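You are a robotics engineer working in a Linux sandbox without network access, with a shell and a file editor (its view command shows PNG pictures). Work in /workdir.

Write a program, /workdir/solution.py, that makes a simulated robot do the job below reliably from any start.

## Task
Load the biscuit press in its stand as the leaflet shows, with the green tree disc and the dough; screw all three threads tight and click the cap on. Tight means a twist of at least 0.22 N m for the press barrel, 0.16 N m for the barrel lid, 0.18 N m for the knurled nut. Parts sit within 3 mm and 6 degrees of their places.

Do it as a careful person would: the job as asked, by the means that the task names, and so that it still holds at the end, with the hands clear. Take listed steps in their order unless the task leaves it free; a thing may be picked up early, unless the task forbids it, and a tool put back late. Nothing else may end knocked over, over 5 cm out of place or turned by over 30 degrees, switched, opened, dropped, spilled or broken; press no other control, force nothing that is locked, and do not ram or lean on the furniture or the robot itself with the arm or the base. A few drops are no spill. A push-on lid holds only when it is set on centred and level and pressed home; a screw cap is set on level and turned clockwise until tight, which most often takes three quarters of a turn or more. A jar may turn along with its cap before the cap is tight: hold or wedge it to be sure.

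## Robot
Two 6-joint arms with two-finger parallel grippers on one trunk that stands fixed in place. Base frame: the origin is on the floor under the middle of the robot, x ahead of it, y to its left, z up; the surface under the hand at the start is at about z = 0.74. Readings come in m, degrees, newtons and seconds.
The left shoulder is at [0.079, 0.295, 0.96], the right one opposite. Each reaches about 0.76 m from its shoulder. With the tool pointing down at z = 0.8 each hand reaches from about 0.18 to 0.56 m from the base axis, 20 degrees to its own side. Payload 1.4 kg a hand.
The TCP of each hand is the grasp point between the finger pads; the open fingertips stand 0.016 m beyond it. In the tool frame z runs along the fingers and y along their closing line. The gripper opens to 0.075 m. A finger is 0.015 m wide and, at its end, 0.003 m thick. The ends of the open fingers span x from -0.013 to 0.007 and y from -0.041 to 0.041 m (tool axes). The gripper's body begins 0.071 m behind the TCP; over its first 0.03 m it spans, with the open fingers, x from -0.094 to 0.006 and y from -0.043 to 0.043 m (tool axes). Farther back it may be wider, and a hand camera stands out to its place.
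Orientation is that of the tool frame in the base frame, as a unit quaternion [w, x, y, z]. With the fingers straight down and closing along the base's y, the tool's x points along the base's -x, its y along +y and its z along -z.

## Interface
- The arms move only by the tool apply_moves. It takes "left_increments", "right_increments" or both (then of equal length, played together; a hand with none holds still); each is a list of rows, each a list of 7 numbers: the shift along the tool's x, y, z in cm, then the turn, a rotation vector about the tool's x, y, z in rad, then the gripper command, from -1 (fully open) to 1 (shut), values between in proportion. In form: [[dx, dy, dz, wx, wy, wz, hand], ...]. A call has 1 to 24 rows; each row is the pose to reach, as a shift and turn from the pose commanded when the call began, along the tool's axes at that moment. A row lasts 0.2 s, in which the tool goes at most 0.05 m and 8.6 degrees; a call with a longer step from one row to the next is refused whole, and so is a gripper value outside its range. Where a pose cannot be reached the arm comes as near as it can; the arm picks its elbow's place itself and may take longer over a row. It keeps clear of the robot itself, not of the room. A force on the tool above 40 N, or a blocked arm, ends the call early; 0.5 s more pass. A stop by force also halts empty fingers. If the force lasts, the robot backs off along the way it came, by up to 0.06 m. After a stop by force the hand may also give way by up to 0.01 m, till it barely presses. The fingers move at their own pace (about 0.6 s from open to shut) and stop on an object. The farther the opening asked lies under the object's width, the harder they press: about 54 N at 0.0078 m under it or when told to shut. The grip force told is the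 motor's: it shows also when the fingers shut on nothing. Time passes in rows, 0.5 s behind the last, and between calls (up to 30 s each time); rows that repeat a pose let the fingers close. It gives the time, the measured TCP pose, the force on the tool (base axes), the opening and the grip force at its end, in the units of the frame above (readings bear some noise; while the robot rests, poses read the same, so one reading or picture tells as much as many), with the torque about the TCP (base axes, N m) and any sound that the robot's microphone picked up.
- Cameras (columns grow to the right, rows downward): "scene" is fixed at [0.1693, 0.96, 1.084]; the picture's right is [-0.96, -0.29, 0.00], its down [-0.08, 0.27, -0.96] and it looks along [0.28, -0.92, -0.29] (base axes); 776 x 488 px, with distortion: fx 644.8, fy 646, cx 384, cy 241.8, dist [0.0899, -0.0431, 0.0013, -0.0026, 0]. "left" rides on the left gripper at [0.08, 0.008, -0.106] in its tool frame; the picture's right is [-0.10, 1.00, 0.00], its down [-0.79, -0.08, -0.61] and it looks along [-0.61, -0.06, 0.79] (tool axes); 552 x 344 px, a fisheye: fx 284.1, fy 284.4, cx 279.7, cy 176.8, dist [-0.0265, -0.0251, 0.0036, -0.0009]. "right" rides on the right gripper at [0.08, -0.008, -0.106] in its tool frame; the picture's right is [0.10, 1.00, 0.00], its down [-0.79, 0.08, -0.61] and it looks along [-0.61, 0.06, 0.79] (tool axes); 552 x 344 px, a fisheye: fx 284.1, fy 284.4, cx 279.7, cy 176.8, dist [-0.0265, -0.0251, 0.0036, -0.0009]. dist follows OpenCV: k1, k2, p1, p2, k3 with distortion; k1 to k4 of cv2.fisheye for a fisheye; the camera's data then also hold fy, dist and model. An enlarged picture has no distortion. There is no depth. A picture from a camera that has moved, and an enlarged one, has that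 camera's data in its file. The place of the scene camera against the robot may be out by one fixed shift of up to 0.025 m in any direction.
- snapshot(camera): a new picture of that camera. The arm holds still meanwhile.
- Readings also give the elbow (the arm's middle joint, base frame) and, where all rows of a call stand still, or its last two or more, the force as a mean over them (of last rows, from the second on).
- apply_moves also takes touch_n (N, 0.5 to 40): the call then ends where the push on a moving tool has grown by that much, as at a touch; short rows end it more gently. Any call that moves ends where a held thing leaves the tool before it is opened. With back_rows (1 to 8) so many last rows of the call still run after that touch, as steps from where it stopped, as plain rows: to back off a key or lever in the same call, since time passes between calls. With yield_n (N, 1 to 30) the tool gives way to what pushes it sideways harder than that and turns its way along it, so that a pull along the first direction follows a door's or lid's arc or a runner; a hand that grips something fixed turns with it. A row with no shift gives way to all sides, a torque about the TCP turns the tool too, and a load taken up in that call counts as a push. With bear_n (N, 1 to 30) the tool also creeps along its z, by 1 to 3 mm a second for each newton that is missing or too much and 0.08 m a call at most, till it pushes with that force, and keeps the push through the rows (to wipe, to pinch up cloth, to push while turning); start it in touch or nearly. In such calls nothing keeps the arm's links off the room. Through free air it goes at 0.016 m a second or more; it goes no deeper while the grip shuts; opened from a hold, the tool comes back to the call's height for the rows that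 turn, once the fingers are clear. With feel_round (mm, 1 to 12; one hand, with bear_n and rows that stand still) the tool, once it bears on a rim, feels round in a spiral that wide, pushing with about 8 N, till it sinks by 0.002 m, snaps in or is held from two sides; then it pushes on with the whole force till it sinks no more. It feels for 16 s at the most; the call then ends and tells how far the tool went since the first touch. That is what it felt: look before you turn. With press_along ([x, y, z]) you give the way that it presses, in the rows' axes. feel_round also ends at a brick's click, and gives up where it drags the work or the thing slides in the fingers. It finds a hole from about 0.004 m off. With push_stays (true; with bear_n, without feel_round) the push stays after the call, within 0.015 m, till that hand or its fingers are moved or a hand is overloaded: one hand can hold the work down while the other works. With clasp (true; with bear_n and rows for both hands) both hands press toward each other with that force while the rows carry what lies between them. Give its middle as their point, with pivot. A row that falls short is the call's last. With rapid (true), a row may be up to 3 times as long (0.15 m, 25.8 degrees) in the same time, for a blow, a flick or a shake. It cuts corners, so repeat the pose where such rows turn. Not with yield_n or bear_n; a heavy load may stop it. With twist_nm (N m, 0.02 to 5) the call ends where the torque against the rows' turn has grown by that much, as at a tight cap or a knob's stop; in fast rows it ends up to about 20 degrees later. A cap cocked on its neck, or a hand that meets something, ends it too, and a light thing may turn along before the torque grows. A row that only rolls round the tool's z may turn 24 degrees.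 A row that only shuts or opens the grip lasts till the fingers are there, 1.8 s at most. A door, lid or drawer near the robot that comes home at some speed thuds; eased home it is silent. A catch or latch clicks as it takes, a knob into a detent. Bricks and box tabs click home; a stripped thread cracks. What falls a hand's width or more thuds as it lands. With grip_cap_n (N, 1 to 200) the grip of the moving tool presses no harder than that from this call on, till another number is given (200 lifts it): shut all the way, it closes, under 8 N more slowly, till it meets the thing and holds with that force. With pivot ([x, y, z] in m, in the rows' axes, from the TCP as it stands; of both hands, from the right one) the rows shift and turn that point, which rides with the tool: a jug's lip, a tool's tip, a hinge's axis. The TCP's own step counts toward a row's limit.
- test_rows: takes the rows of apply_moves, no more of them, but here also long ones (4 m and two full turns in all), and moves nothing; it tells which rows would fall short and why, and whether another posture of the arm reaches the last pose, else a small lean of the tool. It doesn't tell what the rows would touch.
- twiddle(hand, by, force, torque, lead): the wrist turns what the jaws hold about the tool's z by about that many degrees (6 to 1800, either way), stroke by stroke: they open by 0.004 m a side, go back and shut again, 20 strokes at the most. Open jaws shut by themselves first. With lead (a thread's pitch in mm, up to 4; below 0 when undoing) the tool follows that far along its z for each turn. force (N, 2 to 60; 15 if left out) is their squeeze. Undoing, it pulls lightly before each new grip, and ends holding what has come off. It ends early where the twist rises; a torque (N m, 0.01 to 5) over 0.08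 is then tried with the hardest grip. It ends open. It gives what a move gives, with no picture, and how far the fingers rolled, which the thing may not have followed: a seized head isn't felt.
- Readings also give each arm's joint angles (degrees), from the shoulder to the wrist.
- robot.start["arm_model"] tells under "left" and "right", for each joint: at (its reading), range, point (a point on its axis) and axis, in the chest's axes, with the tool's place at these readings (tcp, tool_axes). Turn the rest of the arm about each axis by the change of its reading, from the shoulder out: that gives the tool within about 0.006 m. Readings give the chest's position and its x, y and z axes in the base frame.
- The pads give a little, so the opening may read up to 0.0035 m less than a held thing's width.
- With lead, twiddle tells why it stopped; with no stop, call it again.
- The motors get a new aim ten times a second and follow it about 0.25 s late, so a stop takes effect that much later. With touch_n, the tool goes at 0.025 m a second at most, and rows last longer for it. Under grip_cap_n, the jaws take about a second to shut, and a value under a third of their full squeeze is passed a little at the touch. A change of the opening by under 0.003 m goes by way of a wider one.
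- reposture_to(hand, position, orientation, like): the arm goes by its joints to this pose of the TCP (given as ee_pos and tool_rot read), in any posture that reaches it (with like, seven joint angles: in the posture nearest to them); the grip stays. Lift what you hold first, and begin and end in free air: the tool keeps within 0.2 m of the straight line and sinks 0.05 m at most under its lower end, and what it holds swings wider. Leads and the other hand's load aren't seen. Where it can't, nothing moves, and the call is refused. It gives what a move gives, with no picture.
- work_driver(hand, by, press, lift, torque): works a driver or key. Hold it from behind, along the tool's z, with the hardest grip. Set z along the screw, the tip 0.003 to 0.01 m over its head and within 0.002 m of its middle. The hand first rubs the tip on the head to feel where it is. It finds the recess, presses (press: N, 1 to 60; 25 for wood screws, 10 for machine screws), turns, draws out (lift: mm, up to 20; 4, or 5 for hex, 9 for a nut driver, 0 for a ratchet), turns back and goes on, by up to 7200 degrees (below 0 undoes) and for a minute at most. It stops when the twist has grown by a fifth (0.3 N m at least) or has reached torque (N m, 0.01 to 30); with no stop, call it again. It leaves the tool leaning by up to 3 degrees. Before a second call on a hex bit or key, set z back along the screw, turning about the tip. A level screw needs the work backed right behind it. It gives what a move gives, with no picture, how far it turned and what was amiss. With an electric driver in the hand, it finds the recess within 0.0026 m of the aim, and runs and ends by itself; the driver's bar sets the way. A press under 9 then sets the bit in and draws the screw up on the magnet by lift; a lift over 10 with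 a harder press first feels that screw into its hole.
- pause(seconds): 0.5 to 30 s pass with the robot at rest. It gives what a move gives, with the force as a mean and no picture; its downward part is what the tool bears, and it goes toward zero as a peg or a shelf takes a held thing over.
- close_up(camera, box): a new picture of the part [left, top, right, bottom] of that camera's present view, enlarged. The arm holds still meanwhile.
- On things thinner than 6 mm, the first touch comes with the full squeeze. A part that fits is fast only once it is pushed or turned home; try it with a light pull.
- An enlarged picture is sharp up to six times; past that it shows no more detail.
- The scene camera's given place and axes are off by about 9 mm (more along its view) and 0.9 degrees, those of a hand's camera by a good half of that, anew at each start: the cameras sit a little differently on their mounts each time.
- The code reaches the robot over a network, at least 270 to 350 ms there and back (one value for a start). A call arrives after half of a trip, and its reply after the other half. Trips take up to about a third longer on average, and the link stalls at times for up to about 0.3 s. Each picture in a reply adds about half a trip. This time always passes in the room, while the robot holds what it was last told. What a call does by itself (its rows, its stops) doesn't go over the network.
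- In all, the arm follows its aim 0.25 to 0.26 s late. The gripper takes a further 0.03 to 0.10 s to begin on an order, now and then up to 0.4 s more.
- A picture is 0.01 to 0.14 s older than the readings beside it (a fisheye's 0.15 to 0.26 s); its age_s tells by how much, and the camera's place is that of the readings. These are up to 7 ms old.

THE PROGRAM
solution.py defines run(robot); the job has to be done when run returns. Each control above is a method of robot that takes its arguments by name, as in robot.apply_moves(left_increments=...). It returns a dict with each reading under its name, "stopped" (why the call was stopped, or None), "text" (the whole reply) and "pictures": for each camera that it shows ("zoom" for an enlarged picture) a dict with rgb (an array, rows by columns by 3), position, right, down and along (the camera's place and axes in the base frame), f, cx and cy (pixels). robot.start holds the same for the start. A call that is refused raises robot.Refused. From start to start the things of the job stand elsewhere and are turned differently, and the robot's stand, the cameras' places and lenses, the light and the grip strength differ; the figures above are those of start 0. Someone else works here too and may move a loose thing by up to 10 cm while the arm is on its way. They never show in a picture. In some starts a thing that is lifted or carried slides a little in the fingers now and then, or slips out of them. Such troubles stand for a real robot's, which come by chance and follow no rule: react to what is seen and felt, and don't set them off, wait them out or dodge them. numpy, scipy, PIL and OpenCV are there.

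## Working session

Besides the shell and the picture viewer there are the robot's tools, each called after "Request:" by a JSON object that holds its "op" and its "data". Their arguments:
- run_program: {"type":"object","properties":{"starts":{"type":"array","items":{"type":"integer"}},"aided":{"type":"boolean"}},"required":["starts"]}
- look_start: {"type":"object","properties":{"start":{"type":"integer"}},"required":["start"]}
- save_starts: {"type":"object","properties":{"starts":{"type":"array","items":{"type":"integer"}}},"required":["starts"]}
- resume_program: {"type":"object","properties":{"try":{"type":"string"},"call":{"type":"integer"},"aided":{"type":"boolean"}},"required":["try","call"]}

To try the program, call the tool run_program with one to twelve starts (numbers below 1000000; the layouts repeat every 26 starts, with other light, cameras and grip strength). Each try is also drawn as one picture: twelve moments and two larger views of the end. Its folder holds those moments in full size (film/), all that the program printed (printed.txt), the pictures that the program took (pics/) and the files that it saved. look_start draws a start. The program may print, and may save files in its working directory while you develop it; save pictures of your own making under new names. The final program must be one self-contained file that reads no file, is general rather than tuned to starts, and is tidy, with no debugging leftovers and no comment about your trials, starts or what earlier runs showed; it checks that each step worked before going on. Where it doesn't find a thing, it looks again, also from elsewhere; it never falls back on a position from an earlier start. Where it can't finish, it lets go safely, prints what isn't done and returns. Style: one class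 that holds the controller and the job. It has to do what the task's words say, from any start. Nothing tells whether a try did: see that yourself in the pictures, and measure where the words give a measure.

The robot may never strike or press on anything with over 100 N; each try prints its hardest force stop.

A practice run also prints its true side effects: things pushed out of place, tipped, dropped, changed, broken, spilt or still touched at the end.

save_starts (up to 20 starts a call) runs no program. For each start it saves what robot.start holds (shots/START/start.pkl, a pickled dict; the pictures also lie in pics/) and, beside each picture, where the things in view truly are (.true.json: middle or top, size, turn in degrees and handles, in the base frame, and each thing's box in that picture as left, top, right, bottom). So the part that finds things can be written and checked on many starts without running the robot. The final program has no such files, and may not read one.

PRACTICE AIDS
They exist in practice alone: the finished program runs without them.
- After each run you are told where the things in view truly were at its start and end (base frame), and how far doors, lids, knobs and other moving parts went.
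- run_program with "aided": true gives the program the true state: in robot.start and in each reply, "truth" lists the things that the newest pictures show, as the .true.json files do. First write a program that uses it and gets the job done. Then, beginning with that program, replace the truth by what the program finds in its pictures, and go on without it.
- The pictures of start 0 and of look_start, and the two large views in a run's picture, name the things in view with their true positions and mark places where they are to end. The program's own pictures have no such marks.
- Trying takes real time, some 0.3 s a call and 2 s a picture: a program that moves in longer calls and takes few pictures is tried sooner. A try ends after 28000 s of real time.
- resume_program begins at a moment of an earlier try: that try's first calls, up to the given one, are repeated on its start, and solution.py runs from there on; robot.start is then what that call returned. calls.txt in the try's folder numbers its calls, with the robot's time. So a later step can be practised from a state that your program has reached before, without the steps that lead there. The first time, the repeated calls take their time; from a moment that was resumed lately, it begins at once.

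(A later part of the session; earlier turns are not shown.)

Request:
{"op": "run_program", "data": {"starts": [4,30,56,160,238,264,38,26,34,67,73,75], "aided": true}}

```text
start 4: the program ran to its end; ended at 481 s after 223 calls; force stops 0; side effects: bp barrel is still touched; picture: runs/053_start4/film.png
truly, at the start (base frame, m): filling stand middle [0.499, 0.074, 0.752], turned 48.0 degrees; disc ring middle [0.251, -0.029, 0.749], turned 4.0 degrees; tree disc middle [0.281, 0.238, 0.76], turned -32.0 degrees; chilled dough roll middle [0.272, 0.086, 0.772], turned -119.0 degrees; press plunger middle [0.473, -0.075, 0.807], turned 147.0 degrees; finger bar middle [0.596, -0.271, 0.744], turned 131.0 degrees; press barrel middle [0.502, 0.24, 0.785], turned -72.0 degrees; barrel lid middle [0.595, -0.111, 0.757], turned -161.0 degrees; knurled nut middle [0.693, -0.012, 0.746], turned -111.0 degrees; push cap middle [0.755, -0.137, 0.753], turned -9.0 degrees; heart disc middle [0.347, 0.196, 0.76], turned -32.0 degrees; disc rest middle [0.281, 0.238, 0.749], turned -32.0 degrees; star disc middle [0.216, 0.28, 0.76], turned -32.0 degrees; dough coaster middle [0.159, 0.194, 0.743], turned -45.0 degrees
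truly, at the end (base frame, m): filling stand middle [0.499, 0.074, 0.752], turned 48.0 degrees; disc ring middle [0.251, -0.029, 0.749], turned 4.0 degrees; tree disc middle [0.281, 0.238, 0.76], turned -32.0 degrees; chilled dough roll middle [0.364, -0.037, 0.772], turned 153.0 degrees; press plunger middle [0.472, -0.074, 0.807], turned 147.0 degrees; finger bar middle [0.596, -0.271, 0.744], turned 131.0 degrees; press barrel middle [0.345, 0.084, 0.8], turned -101.0 degrees; barrel lid middle [0.595, -0.111, 0.757], turned -161.0 degrees; knurled nut middle [0.693, -0.012, 0.746], turned -111.0 degrees; push cap middle [0.459, -0.173, 0.753], turned -43.0 degrees; heart disc middle [0.347, 0.196, 0.76], turned -32.0 degrees; disc rest middle [0.281, 0.238, 0.749], turned -32.0 degrees; dough coaster middle [0.159, 0.194, 0.743], turned -45.0 degrees; star disc middle [0.216, 0.28, 0.76], turned -32.0 degrees; biscuit press leaflet middle [0.762, 0.231, 0.873], turned -42.0 degrees
lf.put_aside(hand)
    ~~~~~~~~~~~~~~^^^^^^
  File "solution.py", line 1554, in put_aside
    self.set_down(name, places[cost.argmin()])
    ~~~~~~~~~~~~~^^^^^^^^^^^^^^^^^^^^^^^^^^^^^
  File "solution.py", line 1537, in set_down
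    self.go(hand, rise(0.04) @ place @ inv(self.value[name]))
    ~~~~~~~^^^^^^^^^^^^^^^^^^^^^^^^^^^^^^^^^^^^^^^^^^^^^^^^^^
  File "solution.py", line 1329, in go
    raise RuntimeError(f"the {hand} hand found no free way")
RuntimeError: the right hand found no free way

calls 223 pics 55 real 651 in calls 342

start 30: the program ran to its end; ended at 851 s after 335 calls; force stops 0; side effects: none; picture: runs/053_start30/film.png
truly, at the start (base frame, m): filling stand middle [0.499, 0.074, 0.752], turned 48.0 degrees; disc ring middle [0.251, -0.029, 0.749], turned 4.0 degrees; tree disc middle [0.281, 0.238, 0.76], turned -32.0 degrees; chilled dough roll middle [0.272, 0.086, 0.772], turned -119.0 degrees; press plunger middle [0.473, -0.074, 0.807], turned 147.0 degrees; finger bar middle [0.596, -0.271, 0.744], turned 131.0 degrees; press barrel middle [0.502, 0.24, 0.785], turned -72.0 degrees; barrel lid middle [0.595, -0.111, 0.757], turned -161.0 degrees; knurled nut middle [0.693, -0.012, 0.746], turned -111.0 degrees; push cap middle [0.755, -0.137, 0.753], turned -9.0 degrees; heart disc middle [0.347, 0.196, 0.76], turned -32.0 degrees; disc rest middle [0.281, 0.238, 0.749], turned -32.0 degrees; star disc middle [0.215, 0.28, 0.76], turned -32.0 degrees; dough coaster middle [0.159, 0.194, 0.743], turned -45.0 degrees
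truly, at the end (base frame, m): filling stand middle [0.499, 0.074, 0.752], turned 48.0 degrees; disc ring middle [0.251, -0.029, 0.749], turned 4.0 degrees; tree disc middle [0.281, 0.238, 0.76], turned -32.0 degrees; chilled dough roll middle [0.272, 0.086, 0.772], turned -119.0 degrees; press plunger middle [0.497, 0.398, 0.807], turned -176.0 degrees; finger bar middle [0.596, -0.271, 0.744], turned 131.0 degrees; press barrel middle [0.431, 0.314, 0.785], turned 52.0 degrees; barrel lid middle [0.595, -0.111, 0.757], turned -161.0 degrees; knurled nut middle [0.693, -0.012, 0.746], turned -111.0 degrees; push cap middle [0.405, 0.495, 0.753], turned -180.0 degrees; star disc middle [0.215, 0.28, 0.76], turned -32.0 degrees; disc rest middle [0.281, 0.238, 0.749], turned -32.0 degrees; heart disc middle [0.347, 0.196, 0.76], turned -32.0 degrees; dough coaster middle [0.159, 0.194, 0.743], turned -45.0 degrees
calls 335 pics 79 real 1588 in calls 572

start 56: the program ran to its end; ended at 778 s after 239 calls; force stops 0; side effects: none; picture: runs/053_start56/film.png
truly, at the start (base frame, m): filling stand middle [0.499, 0.074, 0.752], turned 48.0 degrees; disc ring middle [0.251, -0.029, 0.749], turned 4.0 degrees; tree disc middle [0.281, 0.238, 0.76], turned -32.0 degrees; chilled dough roll middle [0.272, 0.086, 0.772], turned -119.0 degrees; press plunger middle [0.473, -0.074, 0.807], turned 147.0 degrees; finger bar middle [0.596, -0.271, 0.744], turned 131.0 degrees; press barrel middle [0.502, 0.24, 0.785], turned -72.0 degrees; barrel lid middle [0.595, -0.111, 0.757], turned -161.0 degrees; knurled nut middle [0.693, -0.012, 0.746], turned -111.0 degrees; push cap middle [0.755, -0.137, 0.753], turned -9.0 degrees; heart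 disc middle [0.347, 0.196, 0.76], turned -32.0 degrees; disc rest middle [0.281, 0.238, 0.749], turned -32.0 degrees; star disc middle [0.215, 0.28, 0.76], turned -32.0 degrees; dough coaster middle [0.159, 0.194, 0.743], turned -45.0 degrees
truly, at the end (base frame, m): filling stand middle [0.499, 0.074, 0.752], turned 48.0 degrees; disc ring middle [0.251, -0.029, 0.749], turned 4.0 degrees; tree disc middle [0.281, 0.238, 0.76], turned -32.0 degrees; chilled dough roll middle [0.27, 0.089, 0.772], turned -123.0 degrees; press plunger middle [0.473, -0.074, 0.807], turned 147.0 degrees; finger bar middle [0.596, -0.271, 0.744], turned 131.0 degrees; press barrel middle [0.255, 0.028, 0.763], turned -107.0 degrees; barrel lid middle [0.595, -0.111, 0.757], turned -161.0 degrees; knurled nut middle [0.693, -0.012, 0.746], turned -111.0 degrees; push cap middle [0.486, -0.185, 0.753], turned -15.0 degrees; star disc middle [0.215, 0.28, 0.76], turned -32.0 degrees; disc rest middle [0.281, 0.238, 0.749], turned -32.0 degrees; heart disc middle [0.347, 0.196, 0.76], turned -32.0 degrees; dough coaster middle [0.159, 0.194, 0.743], turned -45.0 degrees
calls 239 pics 80 real 1785 in calls 527

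start 160: the program ran to its end; ended at 901 s after 360 calls; force stops 0; side effects: none; picture: runs/053_start160/film.png
truly, at the start (base frame, m): filling stand middle [0.499, 0.074, 0.752], turned 48.0 degrees; disc ring middle [0.251, -0.029, 0.749], turned 4.0 degrees; tree disc middle [0.281, 0.238, 0.76], turned -32.0 degrees; chilled dough roll middle [0.272, 0.086, 0.772], turned -119.0 degrees; press plunger middle [0.473, -0.074, 0.807], turned 147.0 degrees; finger bar middle [0.596, -0.271, 0.744], turned 131.0 degrees; press barrel middle [0.502, 0.24, 0.785], turned -72.0 degrees; barrel lid middle [0.595, -0.111, 0.757], turned -161.0 degrees; knurled nut middle [0.693, -0.012, 0.746], turned -111.0 degrees; push cap middle [0.755, -0.137, 0.753], turned -9.0 degrees; heart disc middle [0.347, 0.196, 0.76], turned -32.0 degrees; disc rest middle [0.281, 0.238, 0.749], turned -32.0 degrees; star disc middle [0.215, 0.28, 0.76], turned -32.0 degrees; dough coaster middle [0.159, 0.194, 0.743], turned -45.0 degrees; biscuit press leaflet middle [0.762, 0.231, 0.873], turned -42.0 degrees
truly, at the end (base frame, m): filling stand middle [0.499, 0.074, 0.752], turned 48.0 degrees; disc ring middle [0.251, -0.029, 0.749], turned 4.0 degrees; tree disc middle [0.281, 0.238, 0.76], turned -32.0 degrees; chilled dough roll middle [0.264, 0.085, 0.772], turned -126.0 degrees; press plunger middle [0.457, 0.461, 0.807], turned 131.0 degrees; finger bar middle [0.596, -0.271, 0.744], turned 131.0 degrees; press barrel middle [0.351, -0.069, 0.785], turned -71.0 degrees; barrel lid middle [0.595, -0.111, 0.757], turned -161.0 degrees; knurled nut middle [0.693, -0.012, 0.746], turned -111.0 degrees; push cap middle [0.421, -0.19, 0.753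], turned -46.0 degrees; star disc middle [0.215, 0.28, 0.76], turned -32.0 degrees; disc rest middle [0.281, 0.238, 0.749], turned -32.0 degrees; heart disc middle [0.347, 0.196, 0.76], turned -32.0 degrees; dough coaster middle [0.159, 0.194, 0.743], turned -45.0 degrees
calls 360 pics 84 real 1532 in calls 644

start 238: the program ran to its end; ended at 705 s after 265 calls; force stops 0; side effects: none; picture: runs/053_start238/film.png
truly, at the start (base frame, m): filling stand middle [0.499, 0.074, 0.752], turned 48.0 degrees; disc ring middle [0.251, -0.029, 0.749], turned 4.0 degrees; tree disc middle [0.281, 0.238, 0.76], turned -32.0 degrees; chilled dough roll middle [0.272, 0.086, 0.772], turned -119.0 degrees; press plunger middle [0.473, -0.075, 0.807], turned 147.0 degrees; finger bar middle [0.596, -0.271, 0.744], turned 131.0 degrees; press barrel middle [0.502, 0.24, 0.785], turned -72.0 degrees; barrel lid middle [0.595, -0.111, 0.757], turned -161.0 degrees; knurled nut middle [0.693, -0.012, 0.746], turned -111.0 degrees; push cap middle [0.755, -0.137, 0.753], turned -9.0 degrees; heart disc middle [0.347, 0.196, 0.76], turned -32.0 degrees; disc rest middle [0.281, 0.238, 0.749], turned -32.0 degrees; star disc middle [0.216, 0.28, 0.76], turned -32.0 degrees; dough coaster middle [0.159, 0.194, 0.743], turned -45.0 degrees
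truly, at the end (base frame, m): filling stand middle [0.499, 0.074, 0.752], turned 48.0 degrees; disc ring middle [0.251, -0.029, 0.749], turned 4.0 degrees; tree disc middle [0.281, 0.238, 0.76], turned -32.0 degrees; chilled dough roll middle [0.27, 0.088, 0.772], turned -122.0 degrees; press plunger middle [0.484, 0.393, 0.807], turned 171.0 degrees; finger bar middle [0.596, -0.271, 0.744], turned 131.0 degrees; press barrel middle [0.276, 0.047, 0.763], turned -92.0 degrees; barrel lid middle [0.595, -0.111, 0.757], turned -161.0 degrees; knurled nut middle [0.693, -0.012, 0.746], turned -111.0 degrees; push cap middle [0.46, -0.202, 0.753], turned -65.0 degrees; star disc middle [0.216, 0.28, 0.76], turned -32.0 degrees; disc rest middle [0.281, 0.238, 0.749], turned -32.0 degrees; heart disc middle [0.347, 0.196, 0.76], turned -32.0 degrees; dough coaster middle [0.159, 0.194, 0.743], turned -45.0 degrees
calls 265 pics 66 real 1473 in calls 528

start 264: the program ran to its end; ended at 927 s after 393 calls; force stops 0; side effects: none; picture: runs/053_start264/film.png
truly, at the start (base frame, m): filling stand middle [0.499, 0.074, 0.752], turned 48.0 degrees; disc ring middle [0.251, -0.029, 0.749], turned 4.0 degrees; tree disc middle [0.281, 0.238, 0.76], turned -32.0 degrees; chilled dough roll middle [0.272, 0.086, 0.772], turned -119.0 degrees; press plunger middle [0.473, -0.074, 0.807], turned 147.0 degrees; finger bar middle [0.596, -0.271, 0.744], turned 131.0 degrees; press barrel middle [0.502, 0.24, 0.785], turned -72.0 degrees; barrel lid middle [0.595, -0.111, 0.757], turned -161.0 degrees; knurled nut middle [0.693, -0.012, 0.746], turned -111.0 degrees; push cap middle [0.755, -0.137, 0.753], turned -9.0 degrees; heart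 disc middle [0.347, 0.196, 0.76], turned -32.0 degrees; disc rest middle [0.281, 0.238, 0.749], turned -32.0 degrees; star disc middle [0.215, 0.28, 0.76], turned -32.0 degrees; dough coaster middle [0.159, 0.194, 0.743], turned -45.0 degrees
truly, at the end (base frame, m): filling stand middle [0.499, 0.074, 0.752], turned 48.0 degrees; disc ring middle [0.251, -0.029, 0.749], turned 4.0 degrees; tree disc middle [0.281, 0.238, 0.76], turned -32.0 degrees; chilled dough roll middle [0.272, 0.086, 0.772], turned -119.0 degrees; press plunger middle [0.471, 0.434, 0.807], turned -81.0 degrees; finger bar middle [0.596, -0.271, 0.744], turned 131.0 degrees; press barrel middle [0.453, 0.332, 0.785], turned -53.0 degrees; barrel lid middle [0.343, 0.641, 0.757], turned -170.0 degrees; knurled nut middle [0.693, -0.012, 0.746], turned -111.0 degrees; push cap middle [0.437, -0.178, 0.753], turned -41.0 degrees; star disc middle [0.215, 0.28, 0.76], turned -32.0 degrees; disc rest middle [0.281, 0.238, 0.749], turned -32.0 degrees; heart disc middle [0.347, 0.196, 0.76], turned -32.0 degrees; dough coaster middle [0.159, 0.194, 0.743], turned -45.0 degrees
calls 393 pics 84 real 1489 in calls 612

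start 38: the program ran to its end; ended at 544 s after 182 calls; force stops 0; side effects: bp knob on the floor; picture: runs/053_start38/film.png
truly, at the start (base frame, m): filling stand middle [0.527, 0.046, 0.752], turned 35.0 degrees; disc ring middle [0.242, 0.108, 0.749], turned -139.0 degrees; tree disc middle [0.338, 0.245, 0.76], turned -38.0 degrees; chilled dough roll middle [0.36, -0.042, 0.772], turned 122.0 degrees; press plunger middle [0.519, -0.13, 0.807], turned 11.0 degrees; finger bar middle [0.754, -0.304, 0.744], turned 64.0 degrees; press barrel middle [0.5, 0.213, 0.785], turned -54.0 degrees; barrel lid middle [0.529, -0.243, 0.757], turned 101.0 degrees; knurled nut middle [0.685, -0.214, 0.746], turned 110.0 degrees; push cap middle [0.406, -0.152, 0.753], turned -76.0 degrees; heart disc middle [0.4, 0.197, 0.76], turned -38.0 degrees; disc rest middle [0.338, 0.245, 0.749], turned -38.0 degrees; star disc middle [0.277, 0.294, 0.76], turned -38.0 degrees; dough coaster middle [0.159, 0.194, 0.743], turned -45.0 degrees; biscuit press leaflet middle [0.644, 0.32, 0.873], turned -48.0 degrees
truly, at the end (base frame, m): filling stand middle [0.527, 0.046, 0.752], turned 35.0 degrees; tree disc middle [0.338, 0.245, 0.76], turned -38.0 degrees; chilled dough roll middle [0.36, -0.042, 0.772], turned 122.0 degrees; press plunger middle [0.52, -0.129, 0.807], turned 10.0 degrees; finger bar middle [0.754, -0.304, 0.744], turned 64.0 degrees; press barrel middle [0.5, 0.213, 0.785], turned -54.0 degrees; barrel lid middle [0.529, -0.243, 0.757], turned 101.0 degrees; knurled nut middle [0.685, -0.214, 0.746], turned 110.0 degrees; star disc middle [0.277, 0.294, 0.76], turned -38.0 degrees; disc rest middle [0.338, 0.245,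 0.749], turned -38.0 degrees; heart disc middle [0.4, 0.197, 0.76], turned -38.0 degrees; biscuit press leaflet middle [0.644, 0.32, 0.873], turned -48.0 degrees
calls 182 pics 77 real 1383 in calls 369

start 26: the program ran to its end; ended at 812 s after 244 calls; force stops 0; side effects: bp barrel on the floor; picture: runs/053_start26/film.png
truly, at the start (base frame, m): filling stand middle [0.421, 0.078, 0.752], turned 164.0 degrees; disc ring middle [0.31, 0.33, 0.749], turned -86.0 degrees; tree disc middle [0.523, 0.338, 0.76], turned -80.0 degrees; chilled dough roll middle [0.489, 0.523, 0.772], turned -20.0 degrees; press plunger middle [0.366, -0.205, 0.807], turned -42.0 degrees; finger bar middle [0.523, -0.134, 0.744], turned -121.0 degrees; press barrel middle [0.377, 0.243, 0.785], turned -148.0 degrees; barrel lid middle [0.592, 0.155, 0.757], turned -73.0 degrees; knurled nut middle [0.287, -0.14, 0.746], turned -178.0 degrees; push cap middle [0.37, -0.078, 0.753], turned -21.0 degrees; heart disc middle [0.536, 0.261, 0.76], turned -80.0 degrees; disc rest middle [0.523, 0.338, 0.749], turned -80.0 degrees; star disc middle [0.51, 0.415, 0.76], turned -80.0 degrees; dough coaster middle [0.35, 0.475, 0.743], turned -90.0 degrees
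truly, at the end (base frame, m): filling stand middle [0.421, 0.078, 0.752], turned 164.0 degrees; disc ring middle [0.31, 0.33, 0.749], turned -86.0 degrees; tree disc middle [0.523, 0.338, 0.76], turned -80.0 degrees; chilled dough roll middle [0.489, 0.523, 0.772], turned -20.0 degrees; press plunger middle [0.366, -0.205, 0.807], turned -42.0 degrees; finger bar middle [0.523, -0.134, 0.744], turned -121.0 degrees; barrel lid middle [0.592, 0.155, 0.757], turned -73.0 degrees; knurled nut middle [0.287, -0.14, 0.746], turned -178.0 degrees; push cap middle [0.37, -0.078, 0.753], turned -21.0 degrees; dough coaster middle [0.35, 0.475, 0.743], turned -90.0 degrees; star disc middle [0.51, 0.415, 0.76], turned -80.0 degrees; disc rest middle [0.523, 0.338, 0.749], turned -80.0 degrees; heart disc middle [0.536, 0.261, 0.76], turned -80.0 degrees
calls 244 pics 67 real 1750 in calls 553

start 34: the program ran to its end; ended at 994 s after 410 calls; force stops 0; side effects: none; picture: runs/053_start34/film.png
truly, at the start (base frame, m): filling stand middle [0.52, -0.003, 0.752], turned 11.0 degrees; disc ring middle [0.393, 0.226, 0.749], turned -107.0 degrees; tree disc middle [0.522, 0.257, 0.76], turned -105.0 degrees; chilled dough roll middle [0.307, 0.224, 0.772], turned -54.0 degrees; press plunger middle [0.374, -0.224, 0.807], turned 52.0 degrees; finger bar middle [0.345, 0.012, 0.744], turned -33.0 degrees; press barrel middle [0.686, 0.071, 0.785], turned -77.0 degrees; barrel lid middle [0.364, 0.121, 0.757], turned 106.0 degrees; knurled nut middle [0.551, -0.205, 0.746], turned -60.0 degrees; push cap middle [0.525, -0.141, 0.753], turned -127.0 degrees; heart disc middle [0.502, 0.182, 0.76], turned -105.0 degrees; disc rest middle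 [0.522, 0.257, 0.749], turned -105.0 degrees; dough coaster middle [0.4, 0.375, 0.743], turned -90.0 degrees; star disc middle [0.543, 0.332, 0.76], turned -105.0 degrees
truly, at the end (base frame, m): filling stand middle [0.52, -0.003, 0.752], turned 11.0 degrees; disc ring middle [0.393, 0.227, 0.749], turned -107.0 degrees; tree disc middle [0.521, 0.257, 0.76], turned -106.0 degrees; chilled dough roll middle [0.393, 0.499, 0.758], turned 24.0 degrees; press plunger middle [0.463, -0.419, 0.807], turned -177.0 degrees; finger bar middle [0.345, 0.012, 0.744], turned -33.0 degrees; press barrel middle [0.506, 0.528, 0.785], turned 1.0 degrees; barrel lid middle [0.473, -0.267, 0.757], turned -14.0 degrees; knurled nut middle [0.551, -0.205, 0.746], turned -60.0 degrees; push cap middle [0.525, -0.141, 0.753], turned -127.0 degrees; dough coaster middle [0.4, 0.375, 0.743], turned -90.0 degrees; star disc middle [0.529, 0.32, 0.759], turned -108.0 degrees; heart disc middle [0.468, 0.206, 0.749], turned -88.0 degrees; disc rest middle [0.522, 0.257, 0.749], turned -105.0 degrees
calls 410 pics 101 real 1659 in calls 695

start 67: the program ran to its end; ended at 874 s after 374 calls; force stops 0; side effects: none; picture: runs/053_start67/film.png
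truly, at the start (base frame, m): filling stand middle [0.324, 0.039, 0.752], turned -10.0 degrees; disc ring middle [0.301, 0.241, 0.749], turned 159.0 degrees; tree disc middle [0.436, 0.314, 0.76], turned -107.0 degrees; chilled dough roll middle [0.383, 0.52, 0.772], turned -127.0 degrees; press plunger middle [0.517, -0.25, 0.807], turned 65.0 degrees; finger bar middle [0.493, -0.023, 0.744], turned -77.0 degrees; press barrel middle [0.575, 0.094, 0.785], turned 89.0 degrees; barrel lid middle [0.336, -0.13, 0.757], turned -34.0 degrees; knurled nut middle [0.216, -0.178, 0.746], turned 122.0 degrees; push cap middle [0.459, -0.135, 0.753], turned 41.0 degrees; heart disc middle [0.413, 0.239, 0.76], turned -107.0 degrees; disc rest middle [0.436, 0.314, 0.749], turned -107.0 degrees; star disc middle [0.458, 0.388, 0.76], turned -107.0 degrees; dough coaster middle [0.3, 0.425, 0.743], turned -90.0 degrees
truly, at the end (base frame, m): filling stand middle [0.324, 0.039, 0.752], turned -10.0 degrees; disc ring middle [0.301, 0.241, 0.749], turned 159.0 degrees; tree disc middle [0.436, 0.314, 0.76], turned -107.0 degrees; chilled dough roll middle [0.234, 0.512, 0.758], turned 155.0 degrees; press plunger middle [0.324, -0.328, 0.807], turned 142.0 degrees; finger bar middle [0.493, -0.023, 0.744], turned -77.0 degrees; press barrel middle [0.577, -0.136, 0.785], turned 110.0 degrees; barrel lid middle [0.367, -0.222, 0.757], turned -8.0 degrees; push cap middle [0.394, -0.419, 0.753], turned 132.0 degrees; dough coaster middle [0.3, 0.425, 0.743], turned -90.0 degrees; star disc middle [0.396, 0.395, 0.742], turned -117.0 degrees; heart disc middle [0.413, 0.239, 0.76], turned -107.0 degrees; disc rest middle [0.436, 0.314, 0.749], turned -107.0 degrees
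calls 374 pics 88 real 1411 in calls 623

start 73: the program ran to its end; ended at 1097 s after 494 calls; force stops 0; side effects: none; picture: runs/053_start73/film.png
truly, at the start (base frame, m): filling stand middle [0.6, -0.064, 0.752], turned -97.0 degrees; disc ring middle [0.343, 0.071, 0.749], turned 178.0 degrees; tree disc middle [0.501, 0.171, 0.76], turned -94.0 degrees; chilled dough roll middle [0.656, 0.157, 0.772], turned 101.0 degrees; press plunger middle [0.323, -0.109, 0.807], turned 69.0 degrees; finger bar middle [0.518, -0.356, 0.744], turned 7.0 degrees; press barrel middle [0.362, 0.372, 0.785], turned 113.0 degrees; barrel lid middle [0.472, -0.009, 0.757], turned 4.0 degrees; knurled nut middle [0.352, -0.448, 0.746], turned 9.0 degrees; push cap middle [0.626, -0.343, 0.753], turned 124.0 degrees; dough coaster middle [0.4, 0.275, 0.743], turned -90.0 degrees; heart disc middle [0.495, 0.093, 0.76], turned -94.0 degrees; star disc middle [0.506, 0.249, 0.76], turned -94.0 degrees; disc rest middle [0.501, 0.171, 0.749], turned -94.0 degrees
truly, at the end (base frame, m): filling stand middle [0.6, -0.064, 0.752], turned -97.0 degrees; disc ring middle [0.343, 0.071, 0.749], turned 178.0 degrees; tree disc middle [0.5, 0.171, 0.76], turned -94.0 degrees; chilled dough roll middle [0.528, 0.386, 0.772], turned 150.0 degrees; press plunger middle [0.466, -0.486, 0.807], turned -75.0 degrees; finger bar middle [0.518, -0.356, 0.744], turned 7.0 degrees; press barrel middle [0.652, 0.333, 0.763], turned 82.0 degrees; barrel lid middle [0.439, -0.237, 0.757], turned 11.0 degrees; knurled nut middle [0.352, -0.448, 0.746], turned 9.0 degrees; push cap middle [0.562, -0.255, 0.753], turned 151.0 degrees; dough coaster middle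 [0.4, 0.275, 0.743], turned -90.0 degrees; star disc middle [0.479, 0.284, 0.749], turned -87.0 degrees; disc rest middle [0.5, 0.171, 0.749], turned -94.0 degrees; heart disc middle [0.495, 0.093, 0.76], turned -94.0 degrees
calls 494 pics 121 real 1719 in calls 807

start 75: the program ran to its end; ended at 1120 s after 409 calls; force stops 0; side effects: none; picture: runs/053_start75/film.png
truly, at the start (base frame, m): filling stand middle [0.387, 0.12, 0.752], turned 7.0 degrees; disc ring middle [0.22, 0.244, 0.749], turned -165.0 degrees; tree disc middle [0.41, 0.347, 0.76], turned -101.0 degrees; chilled dough roll middle [0.316, 0.297, 0.758], turned 39.0 degrees; press plunger middle [0.468, -0.233, 0.807], turned -20.0 degrees; finger bar middle [0.388, -0.061, 0.744], turned 70.0 degrees; press barrel middle [0.316, 0.237, 0.785], turned 2.0 degrees; barrel lid middle [0.257, 0.051, 0.757], turned -92.0 degrees; knurled nut middle [0.587, -0.227, 0.746], turned -133.0 degrees; push cap middle [0.228, -0.088, 0.753], turned 142.0 degrees; heart disc middle [0.395, 0.271, 0.76], turned -101.0 degrees; disc rest middle [0.41, 0.347, 0.749], turned -101.0 degrees; dough coaster middle [0.258, 0.38, 0.743], turned -113.0 degrees; star disc middle [0.425, 0.424, 0.76], turned -101.0 degrees; biscuit press leaflet middle [0.66, 0.213, 0.873], turned -99.0 degrees
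truly, at the end (base frame, m): filling stand middle [0.387, 0.12, 0.752], turned 7.0 degrees; disc ring middle [0.22, 0.244, 0.749], turned -165.0 degrees; tree disc middle [0.41, 0.347, 0.76], turned -101.0 degrees; chilled dough roll middle [0.32, 0.248, 0.847], turned 12.0 degrees; press plunger middle [0.497, -0.104, 0.807], turned 121.0 degrees; finger bar middle [0.39, -0.063, 0.744], turned 70.0 degrees; press barrel middle [0.316, 0.238, 0.785], turned 4.0 degrees; barrel lid middle [0.505, -0.311, 0.757], turned -80.0 degrees; knurled nut middle [0.587, -0.227, 0.746], turned -133.0 degrees; push cap middle [0.228, -0.088, 0.753], turned 142.0 degrees; dough coaster middle [0.258, 0.38, 0.743], turned -113.0 degrees; heart disc middle [0.395, 0.271, 0.76], turned -101.0 degrees; star disc middle [0.425, 0.424, 0.76], turned -101.0 degrees; disc rest middle [0.41, 0.347, 0.749], turned -101.0 degrees; biscuit press leaflet middle [0.66, 0.213, 0.873], turned -99.0 degrees
calls 409 pics 113 real 1803 in calls 769
```

```bash
cd /workdir; for r in runs/053_start*; do echo "== $r"; grep -hE "^XX|^DRAG|^PICK.*tilt [1-9][0-9]|Error" $r/log.txt | sed -E 's/ +/ /g; s/\. / /g; s/\.\]/]/g; s/ true//; s/XX //; s/DRAG (\w+) .*/DRAG/; s/PICK \w+ (.)\w+ cost (\S+) pitch (\S+) .* tilt ([0-9]+).*/P\1 \2 p\3 t\4/' | cut -c1-90 | tr '\n' ';'; echo; done
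```

```text
== runs/053_start160
DRAG;Pr 12.0 p0 t58;DROP h 98 cap [ 456 -187 13] tilt 0;GOT cap [ 455 -186 49] tilt 0;DROP h 34 barrel [357 127 23] tilt 90;Pl 7.3 p75 t90;Pr 2.4 p66 t93;GOT barrel [367 -67 59] tilt 90;DROP h 92 plunger [ 354 -165 10] tilt 99;Pl 4.6 p75 t97;the plunger slipped out of the fingers plunger [ 344 -170 8] tilt 101;Pl 11.1 p90 t99;Pl 7.3 p58 t99;GOT plunger [470 458 93] tilt 0;
== runs/053_start238
DRAG;DROP h 213 cap [540 -78 13] tilt 0;GOT cap [538 -77 51] tilt 1;DROP h 85 plunger [538 82 91] tilt 0;GOT plunger [535 83 125] tilt 1;DROP h 47 barrel [276 47 23] tilt 90;no grip on the barrel can bring it to its place barrel [276 47 23] tilt 90;no grip on the barrel can bring it to its place barrel [276 47 23] tilt 90;no grip on the barrel can bring it to its place barrel [276 47 23] tilt 90;
== runs/053_start26
DROP h 34 barrel [ 51 762 -717] tilt 90;not found: barrel barrel [ 51 762 -717] tilt 90;not found: barrel barrel [ 51 762 -717] tilt 90;
== runs/053_start264
DRAG;Pr 12.1 p0 t58;DROP h 94 cap [ 447 -173 13] tilt 0;GOT cap [ 445 -173 52] tilt 0;DROP h 35 barrel [497 227 45] tilt 0;GOT barrel [494 227 79] tilt 1;DROP h 72 plunger [450 30 29] tilt 94;Pl 2.6 p55 t97;the plunger is not where it was plunger [450 30 29] tilt 94;Pl 2.2 p55 t93;GOT plunger [449 30 126] tilt 93;DROP h 60 lid [640 -78 18] tilt 134;Pr 17.5 p129 t134;Pl 13.5 p145 t134;Pl 5.7 p90 t133;GOT lid [351 616 54] tilt 0;
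== runs/053_start30
DRAG;Pr 12.4 p0 t60;first the cap slipped out of the fingers cap [631 -3 19] tilt 90;Pl 12.3 p120 t90;Pl 1.1 p52 t90;GOT cap [274 435 56] tilt 90;DROP h 34 barrel [504 521 23] tilt 90;Pl 4.0 p45 t90;GOT barrel [448 330 83] tilt 1;DROP h 80 plunger [477 18 30] tilt 94;Pl 2.7 p55 t80;the plunger is not where it was plunger [477 18 30] tilt 94;Pl 3.9 p80 t95;the plunger is not where it was plunger [477 18 30] tilt 94;Pl 3.6 p57 t95;GOT plunger [505 418 103] tilt 1;
== runs/053_start34
first the dough slipped out of the fingers dough [373 286 18] tilt 90;Pl 3.4 p75 t90;GOT dough [373 285 56] tilt 90;DROP h 62 barrel [514 96 22] tilt 90;Pl 7.8 p60 t90;GOT barrel [510 502 80] tilt 1;DROP h 88 plunger [509 299 14] tilt 95;Pl 17.9 p45 t97;the plunger slipped out of the fingers plunger [526 260 30] tilt 80;Pl 4.0 p30 t80;Pr 2.4 p65 t97;GOT plunger [ 358 -335 51] tilt 97;DROP h 174 lid [ 543 -238 18] tilt 134;Pr 14.2 p150 t133;Pr 13.7 p120 t134;Pr 4.7 p90 t133;GOT lid [ 450 -258 55] tilt 0;
== runs/053_start38
DROP h 190 cap [ -359 -1645 -727] tilt 0;the cap is not where it was cap [ -359 -1645 -727] tilt 0;Pr 9.1 p25 t28;the cap is not where it was cap [ -359 -1645 -727] tilt 0;no grip on the cap can bring it to its place cap [ -359 -1645 -727] tilt 0;
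== runs/053_start4
DRAG;DROP h 215 cap [533 -79 13] tilt 0;GOT cap [532 -79 51] tilt 1;DROP h 39 dough [223 78 18] tilt 90;Pl 2.6 p65 t90;GOT dough [224 77 56] tilt 90;DROP h 39 barrel [346 87 23] tilt 90;Pr 2.3 p66 t90;GOT barrel [345 85 60] tilt 90;the right hand found no free way barrel [345 84 60] tilt 90Traceback (most recent call las; raise RuntimeError(f"the {hand} hand found no free way");RuntimeError: the right hand found no free way; except (RuntimeError, ValueError) as e: print('XX', e, told(d, name)); d.retire(); raise RuntimeError(f"the {hand} hand found no free way");RuntimeError: the right hand found no free way;
== runs/053_start56
DRAG;Pr 8.0 p15 t67;first the cap is not where it was cap [ 695 -138 13] tilt 0;GOT cap [ 695 -136 50] tilt 0;DROP h 49 barrel [255 28 23] tilt 90;no grip on the barrel can bring it to its place barrel [255 28 23] tilt 90;no grip on the barrel can bring it to its place barrel [255 28 23] tilt 90;no grip on the barrel can bring it to its place barrel [255 28 23] tilt 90;
== runs/053_start67
DROP h 72 dough [493 386 28] tilt 65;Pl 3.8 p15 t65;GOT dough [261 545 69] tilt 1;DROP h 74 lid [ 405 -145 17] tilt 0;GOT lid [ 404 -146 55] tilt 0;DROP h 112 cap [ 372 -278 16] tilt 64;Pr 7.9 p30 t64;GOT cap [ 389 -407 52] tilt 0;DROP h 69 plunger [ 489 -178 13] tilt 97;Pr 5.4 p60 t97;GOT plunger [ 311 -310 100] tilt 1;DROP h 34 barrel [479 70 23] tilt 90;Pl 4.0 p66 t89;GOT barrel [478 72 62] tilt 90;
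== runs/053_start73
DROP h 93 lid [439 -25 17] tilt 0;GOT lid [438 -26 55] tilt 1;DROP h 122 dough [377 416 18] tilt 90;Pl 7.7 p75 t90;GOT dough [375 415 53] tilt 90;DROP h 37 barrel [369 330 49] tilt 6;GOT barrel [365 333 85] tilt 8;DROP h 42 cap [ 619 -332 13] tilt 0;GOT cap [ 615 -332 47] tilt 1;DROP h 95 plunger [495 220 15] tilt 94;Pl 14.2 p60 t97;Pr 2.5 p65 t97;GOT plunger [ 358 -247 52] tilt 96;DROP h 50 lid [ 454 -202 17] tilt 0;the lid is not where it was lid [ 411 -237 17] tilt 0;GOT lid [ 411 -237 57] tilt 0;Pl 4.1 p75 t90;DROP h 53 dough [510 318 18] tilt 90;Pl 5.0 p55 t90;the fingers missed the dough dough [511 317 18] tilt 90;Pl 5.3 p55 t91;GOT dough [507 316 52] tilt 89;first no grip on the barrel can bring it to its place barrel [652 333 23] tilt 90;no grip on the barrel can bring it to its place barrel [652 333 23] tilt 90;
== runs/053_start75
DROP h 88 plunger [371 -28 13] tilt 97;Pl 8.9 p90 t99;the plunger is not where it was plunger [371 -28 13] tilt 97;Pl 7.3 p65 t97;GOT plunger [369 -26 47] tilt 96;DROP h 184 lid [486 91 17] tilt 0;GOT lid [485 88 52] tilt 1;Pl 3.9 p75 t90;DROP h 80 dough [320 248 107] tilt 145;not found: dough dough [320 248 107] tilt 145;Pl 0.1 p45 t29;the dough is not where it was dough [320 248 107] tilt 145;
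```

```bash
cd /workdir && wc -l src/*.py && cat build.sh && mkdir -p old && cp -r src old/src_0300 && cat src/e_state.py
```

```text
   255 src/a_geometry.py
   127 src/b_shapes.py
   180 src/c_edges.py
   153 src/d_colours.py
   111 src/dev.py
   208 src/e_state.py
   101 src/f_seeing.py
   162 src/g_finding.py
   148 src/h_moving.py
   250 src/i_handling.py
   404 src/j_job.py
  2099 total
#!/bin/sh
# build.sh        -> dev build (src/[a-z]_*.py + src/dev.py + exp.py);  build.sh final -> final program
cd /workdir
if [ "$1" = final ]; then cat src/[a-z]_*.py > solution.py; else cat src/[a-z]_*.py src/dev.py ${1:-exp.py} > solution.py; fi
python3 -m py_compile solution.py
# ---------------------------------------------------------------------------------------- the job

FRICTION = np.array([0.4, 0.15, 0.37, 0.38, 0.25, 0.33]) * DEG
FRICTION_BY_LOAD = np.array([0, 0.05, 0, 0, 0, 0]) * DEG
STIFFNESS = np.array([80, 80, 80, 10, 10, 10])
SAG = np.array([0, 0.04, 0.03, 0.3, 0.23, 0]) * DEG
JOINT_DOUBTS = np.array([0.8, 1, 0.8, 3.5, 2.5, 3.5]) * DEG
PLAY, BACKLASH = 0.06 * DEG, 0.135 * DEG


def doubts(across, along, tilt, spin=0.01):
    """Standard deviations of a pose, given in mm and degrees."""
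    return np.array([across * MM, across * MM, along * MM, tilt * DEG, tilt * DEG, spin * DEG])


def part(width, grip, pitches, gates, seat, lead=0, period=10, yaw=0):
    """How a part is held and where it goes, in mm and degrees. The fingertips are so far above the part's
    foot, the other heights are those of that foot above the table. At each gate the part is lined up
    with a guide just above one height, then lowered to another. It looks the same after each period."""
    return Record(width=width * MM, grip=grip * MM, pitches=np.array(pitches) * DEG, seat=seat * MM, lead=lead * MM,
                  gates=[Record(guide=guide, mouth=mouth * MM, end=end * MM) for guide, mouth, end in gates],
                  period=period * DEG, yaw=yaw * DEG)


PARTS = {
    "ring": part(56, 6.5, (35, 43, 25, 49, 15, 5), [("stand", 24, 18.5)], 14, period=60),
    "disc": part(45, 2.2, (35, 45, 25, 52, 15, 5), [("ring", 32, 29)], 18),
    "barrel": part(45, 42, (50, 58, 42, 66, 34), [("ring", 32, 30.7)], 23.2, lead=3),
    "dough": part(34, 52, (45, 55, 35, 65, 25, 75, 15), [("barrel", 114, 70)], 23),
    "plunger": part(10, 67, (55, 65, 45, 75, 35), [("barrel", 113, 89)], 88),
    "lid": part(17.6, 18.5, (52, 56, 48), [("plunger", 223, 124), ("barrel", 113, 110.8)], 103.3, lead=3),
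    "bar": part(37.8, 2.5, (48, 51, 44), [("plunger", 223, 149), ("lid", 139, 121)], 118.3, period=180, yaw=90),
    "nut": part(32, 3.5, (48, 51, 44), [("plunger", 223, 149), ("lid", 139, 133.3)], 127.3, lead=2),
    "cap": part(38, 10.5, (45, 52, 38, 53.5), [("plunger", 223, 212.5)], 211),
}
STAND_VIEWS = ((0.45, 51, 0, 0), (0.3, 40, 35, -30), (0.28, 65, 0, 30), (0.3, 40, -35, 30), (0.4, 60, 20, 0))
# Widths and fingertip heights (mm) for turning a fallen part; a height below 0 is that of a grip from underneath.
TURNING_GRIPS = {"ring": (56, 6.5, -6.5), "barrel": (45, 42, 72), "plunger": (10, 67, 112), "lid": (54.7, 3, -21),
                 "cap": (38, 10.5, -3.5)}
# Tilts (degrees) at which a part may be let go on its way upright, and the tilts at which it then comes to rest.
HALFWAY = {"ring": (90, 90), "barrel": (90, 90), "dough": (90, 90), "plunger": (96.6, 96.6), "lid": (36, 0),
           "cap": (84, 90)}
# Where the fingertips touch a part to slide it (mm): how high, and how far behind its middle.
DRAG_POINTS = {"ring": (10, 0), "disc": (6, 0), "bar": (8, 0), "nut": (11, 0), "cap": (28, 10)}
# A disc that falls off the middle jams aslant in the ring or stays on top of it; the bar may get turned.
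MISHAPS = {
    "disc": [turn(Z, yaw * DEG) @ shift(aside * MM, 0, height * MM) @ turn(Y, -tilt * DEG)
             for aside, height, tilt in ((3.5, 23.5, 23), (9, 27, 18), (19, 32, 0)) for yaw in range(0, 360, 30)],
    "bar": rise(PARTS["bar"].seat) @ turn(Z, np.arange(0, 180, 5) * DEG),
}
SLIDE = np.array([3 * MM, 0.2 * MM, 3 * MM, 0.4 * DEG, 4 * DEG, 0.4 * DEG])
LAST_STROKE = 100 * DEG
NUT_DRAG = 1.3 * DEG  # how far the nut takes the bar along as it comes tight


class PressLoader:
    def __init__(self, robot):
        self.robot, self.reply = robot, robot.pause(seconds=1)
        self.value, self.parent, self.slot = {}, {}, {}
        self.spread = np.zeros((0, 0))
        self.things, self.arms = [], {}
        self.bare, self.likely = np.zeros(CELLS.shape[:2], bool), np.ones(CELLS.shape[:2], bool)
        self.random = np.random.default_rng(0)
        self.snapped, self.missed, self.known, self.faults = False, [], set(), []
        for hand in HANDS:
            self.add_arm(hand)

    def add_arm(self, hand):
        """Starts the filter's picture of an arm: its errors are unknown, but they nearly cancel
        where the tool hangs ahead of the shoulder."""
        lens, tool = self.robot.snapshot(camera=hand)["pictures"][hand], self.read_tool(hand)
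        ahead = solve_joints(hand, shift(0.35, -0.28 * SIDE[hand], 0.96) @ turn(Y, np.pi))
        mount = inv(tool) @ self.read_camera(lens)
        self.arms[hand] = Record(lens=lens, mount=mount, command=tool, joints=ahead, jaw=-1.0)
        for i, axis in enumerate(JOINT_AXES):
            doubt = doubts(0.7, 0.7, 0.2, 0.2) if i else doubts(30, 6, 0.5)
            doubt[3 + axis] = JOINT_DOUBTS[i]
            self.assume((hand, i), rise(0 if i else 3 * MM), doubt)
        self.assume((hand, "camera"), mount, doubts(4.5, 5.5, 0.4, 0.4), hand)
        self.assume((hand, "sag"), SAG.copy(), SAG / 6 + 0.025 * DEG)
        self.assume((hand, "play"), np.zeros(6), np.full(6, PLAY))
        slopes = self.relative(None, hand)[1][:3]
        self.learn(slopes, slopes @ self.spread @ slopes.T, np.zeros(3), np.eye(3) / (2.5 * MM) ** 2)
        self.note_joints(hand)

    # ------------------------------------------------------------------------------- readings

    def read_tool(self, hand):
        pose = shift(*self.reply[hand + "_ee_pos"])
        pose[:3, :3] = Rotation.from_quat(np.roll(self.reply[hand + "_tool_rot"], -1)).as_matrix()
        return pose

    @staticmethod
    def read_camera(picture):
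        pose = shift(*picture["position"])
        pose[:3, :3] = Rotation.from_matrix(np.c_[picture["right"], picture["down"], picture["along"]]).as_matrix()
        return pose

    def opening(self, hand):
        return self.reply[hand + "_grip_width"]

    def note_joints(self, hand):
        """Takes in a reading of the tool. The arm trails its first motor by that joint's backlash,
        and what is known of the joints' play fades as they move."""
        arm, joints = self.arms[hand], solve_joints(hand, self.read_tool(hand))
        joints[0] += np.clip(arm.joints[0] - joints[0], -BACKLASH, BACKLASH)
        kept, slot = np.exp(-np.abs(joints - arm.joints).max() / (8 * DEG)), self.slot[hand, "play"]
        self.value[hand, "play"] *= kept
        self.spread[slot] *= kept
        self.spread[:, slot] *= kept
        self.loosen((hand, "play"), np.full(6, PLAY * np.sqrt(1 - kept ** 2)))
        arm.joints = joints

    def take_in(self, reply):
        self.reply = reply
        self.snapped |= "snap" in reply["text"]
        for hand in HANDS:
            self.note_joints(hand)

    # ----------------------------------------------------------------------------- the filter

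    def assume(self, name, value, doubt, parent=None):
        """Starts a pose, or a vector of six, anew."""
        if name not in self.slot:
            self.slot[name] = slice(len(self.spread), len(self.spread) + 6)
            self.spread = np.pad(self.spread, (0, 6))
        if name in SOLIDS and name not in self.things:
            self.things.append(name)
        self.value[name], self.parent[name] = value, parent
        self.spread[self.slot[name]] = self.spread[:, self.slot[name]] = 0
        self.loosen(name, doubt)

    def forget(self, name):
        self.value[name], self.parent[name] = self.pose(name), None
        self.things = [thing for thing in self.things if thing != name]

    def loosen(self, name, doubt):
        """Adds doubt in the axes of what carries a thing: about the pads, else about its own foot."""
        value, axes = self.value[name], np.eye(6)
        if value.ndim == 2:
            gripped = name in PARTS and self.parent[name] in HANDS
            axes = adjoint(inv(value) @ (PAD if gripped else shift(*value[:3, 3])))
        self.spread[self.slot[name], self.slot[name]] += axes * doubt ** 2 @ axes.T

    def true_frames(self, hand, joints):
        loads = joint_loads(hand, joints, ARM_WEIGHTS)
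        give = self.value[hand, "sag"] * loads + self.value[hand, "play"]
        give[..., 4] += BACKLASH * np.tanh(loads[..., 4] / 0.05)
        return frames(hand, joints + give, [self.value[hand, i] for i in range(6)])

    def joints_for(self, hand, tool):
        """The joint readings at which the tool truly has this pose."""
        joints = solve_joints(hand, tool)
        for _ in range(3):
            joints = solve_joints(hand, frames(hand, joints)[6] @ inv(self.true_frames(hand, joints)[6]) @ tool)
        return joints

    def locate(self, name):
        """A pose in the base frame, and how it moves with the filter's state."""
        slopes = np.zeros((6, len(self.spread)))
        if name is None:
            return np.eye(4), slopes
        if name in HANDS:
            joints = self.arms[name].joints
            chain, screws = self.true_frames(name, joints), slopes[:, self.slot[name, "play"]]
            for i, (axis, sign) in enumerate(zip(JOINT_AXES, joint_signs(name))):
                slopes[:, self.slot[name, i]] = motion = adjoint(chain[i])
                screws[:, i] = sign * motion[:, 3 + axis]
            slopes[:, self.slot[name, "sag"]] = screws * joint_loads(name, joints, ARM_WEIGHTS)
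            return chain[6], slopes
        pose, slopes = self.locate(self.parent[name])
        pose = pose @ self.value[name]
        slopes[:, self.slot[name]] = adjoint(pose)
        return pose, slopes

    def pose(self, name):
        return self.locate(name)[0]

    def middle(self, name):
        return apply(self.pose(name), [0, 0, HEIGHT[name] / 2])

    def relative(self, origin, name):
        """A pose in another's frame, and how it steps in its own axes with the filter's state."""
        (base, base_slopes), (pose, slopes) = self.locate(origin), self.locate(name)
        return inv(base) @ pose, adjoint(inv(pose)) @ (slopes - base_slopes)

    def attach(self, name, parent, doubt):
        """From now on the thing moves with a hand, with the stand or (None) not at all."""
        self.value[name], slopes = self.relative(parent, name)
        self.parent[name] = parent
        self.spread[self.slot[name]] = slopes @ self.spread
        self.spread[:, self.slot[name]] = self.spread @ slopes.T
        self.loosen(name, doubt)

    def learn(self, slopes, spread, step, information):
        """Updates the state from a pose that had this spread and was then refined by this step."""
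        gain = np.linalg.solve(spread, slopes @ self.spread).T
        self.spread -= gain @ (spread - inv(inv(spread) + information)) @ gain.T
        for name, slot in self.slot.items():
            if self.value[name].ndim == 1:
                self.value[name] = self.value[name] + gain[slot] @ step
            else:
                change = as_pose(gain[slot] @ step)
                self.value[name], axes = self.value[name] @ change, adjoint(inv(change))
                self.spread[slot] = axes @ self.spread[slot]
                self.spread[:, slot] = self.spread[:, slot] @ axes.T
        self.spread = (self.spread + self.spread.T) / 2
```

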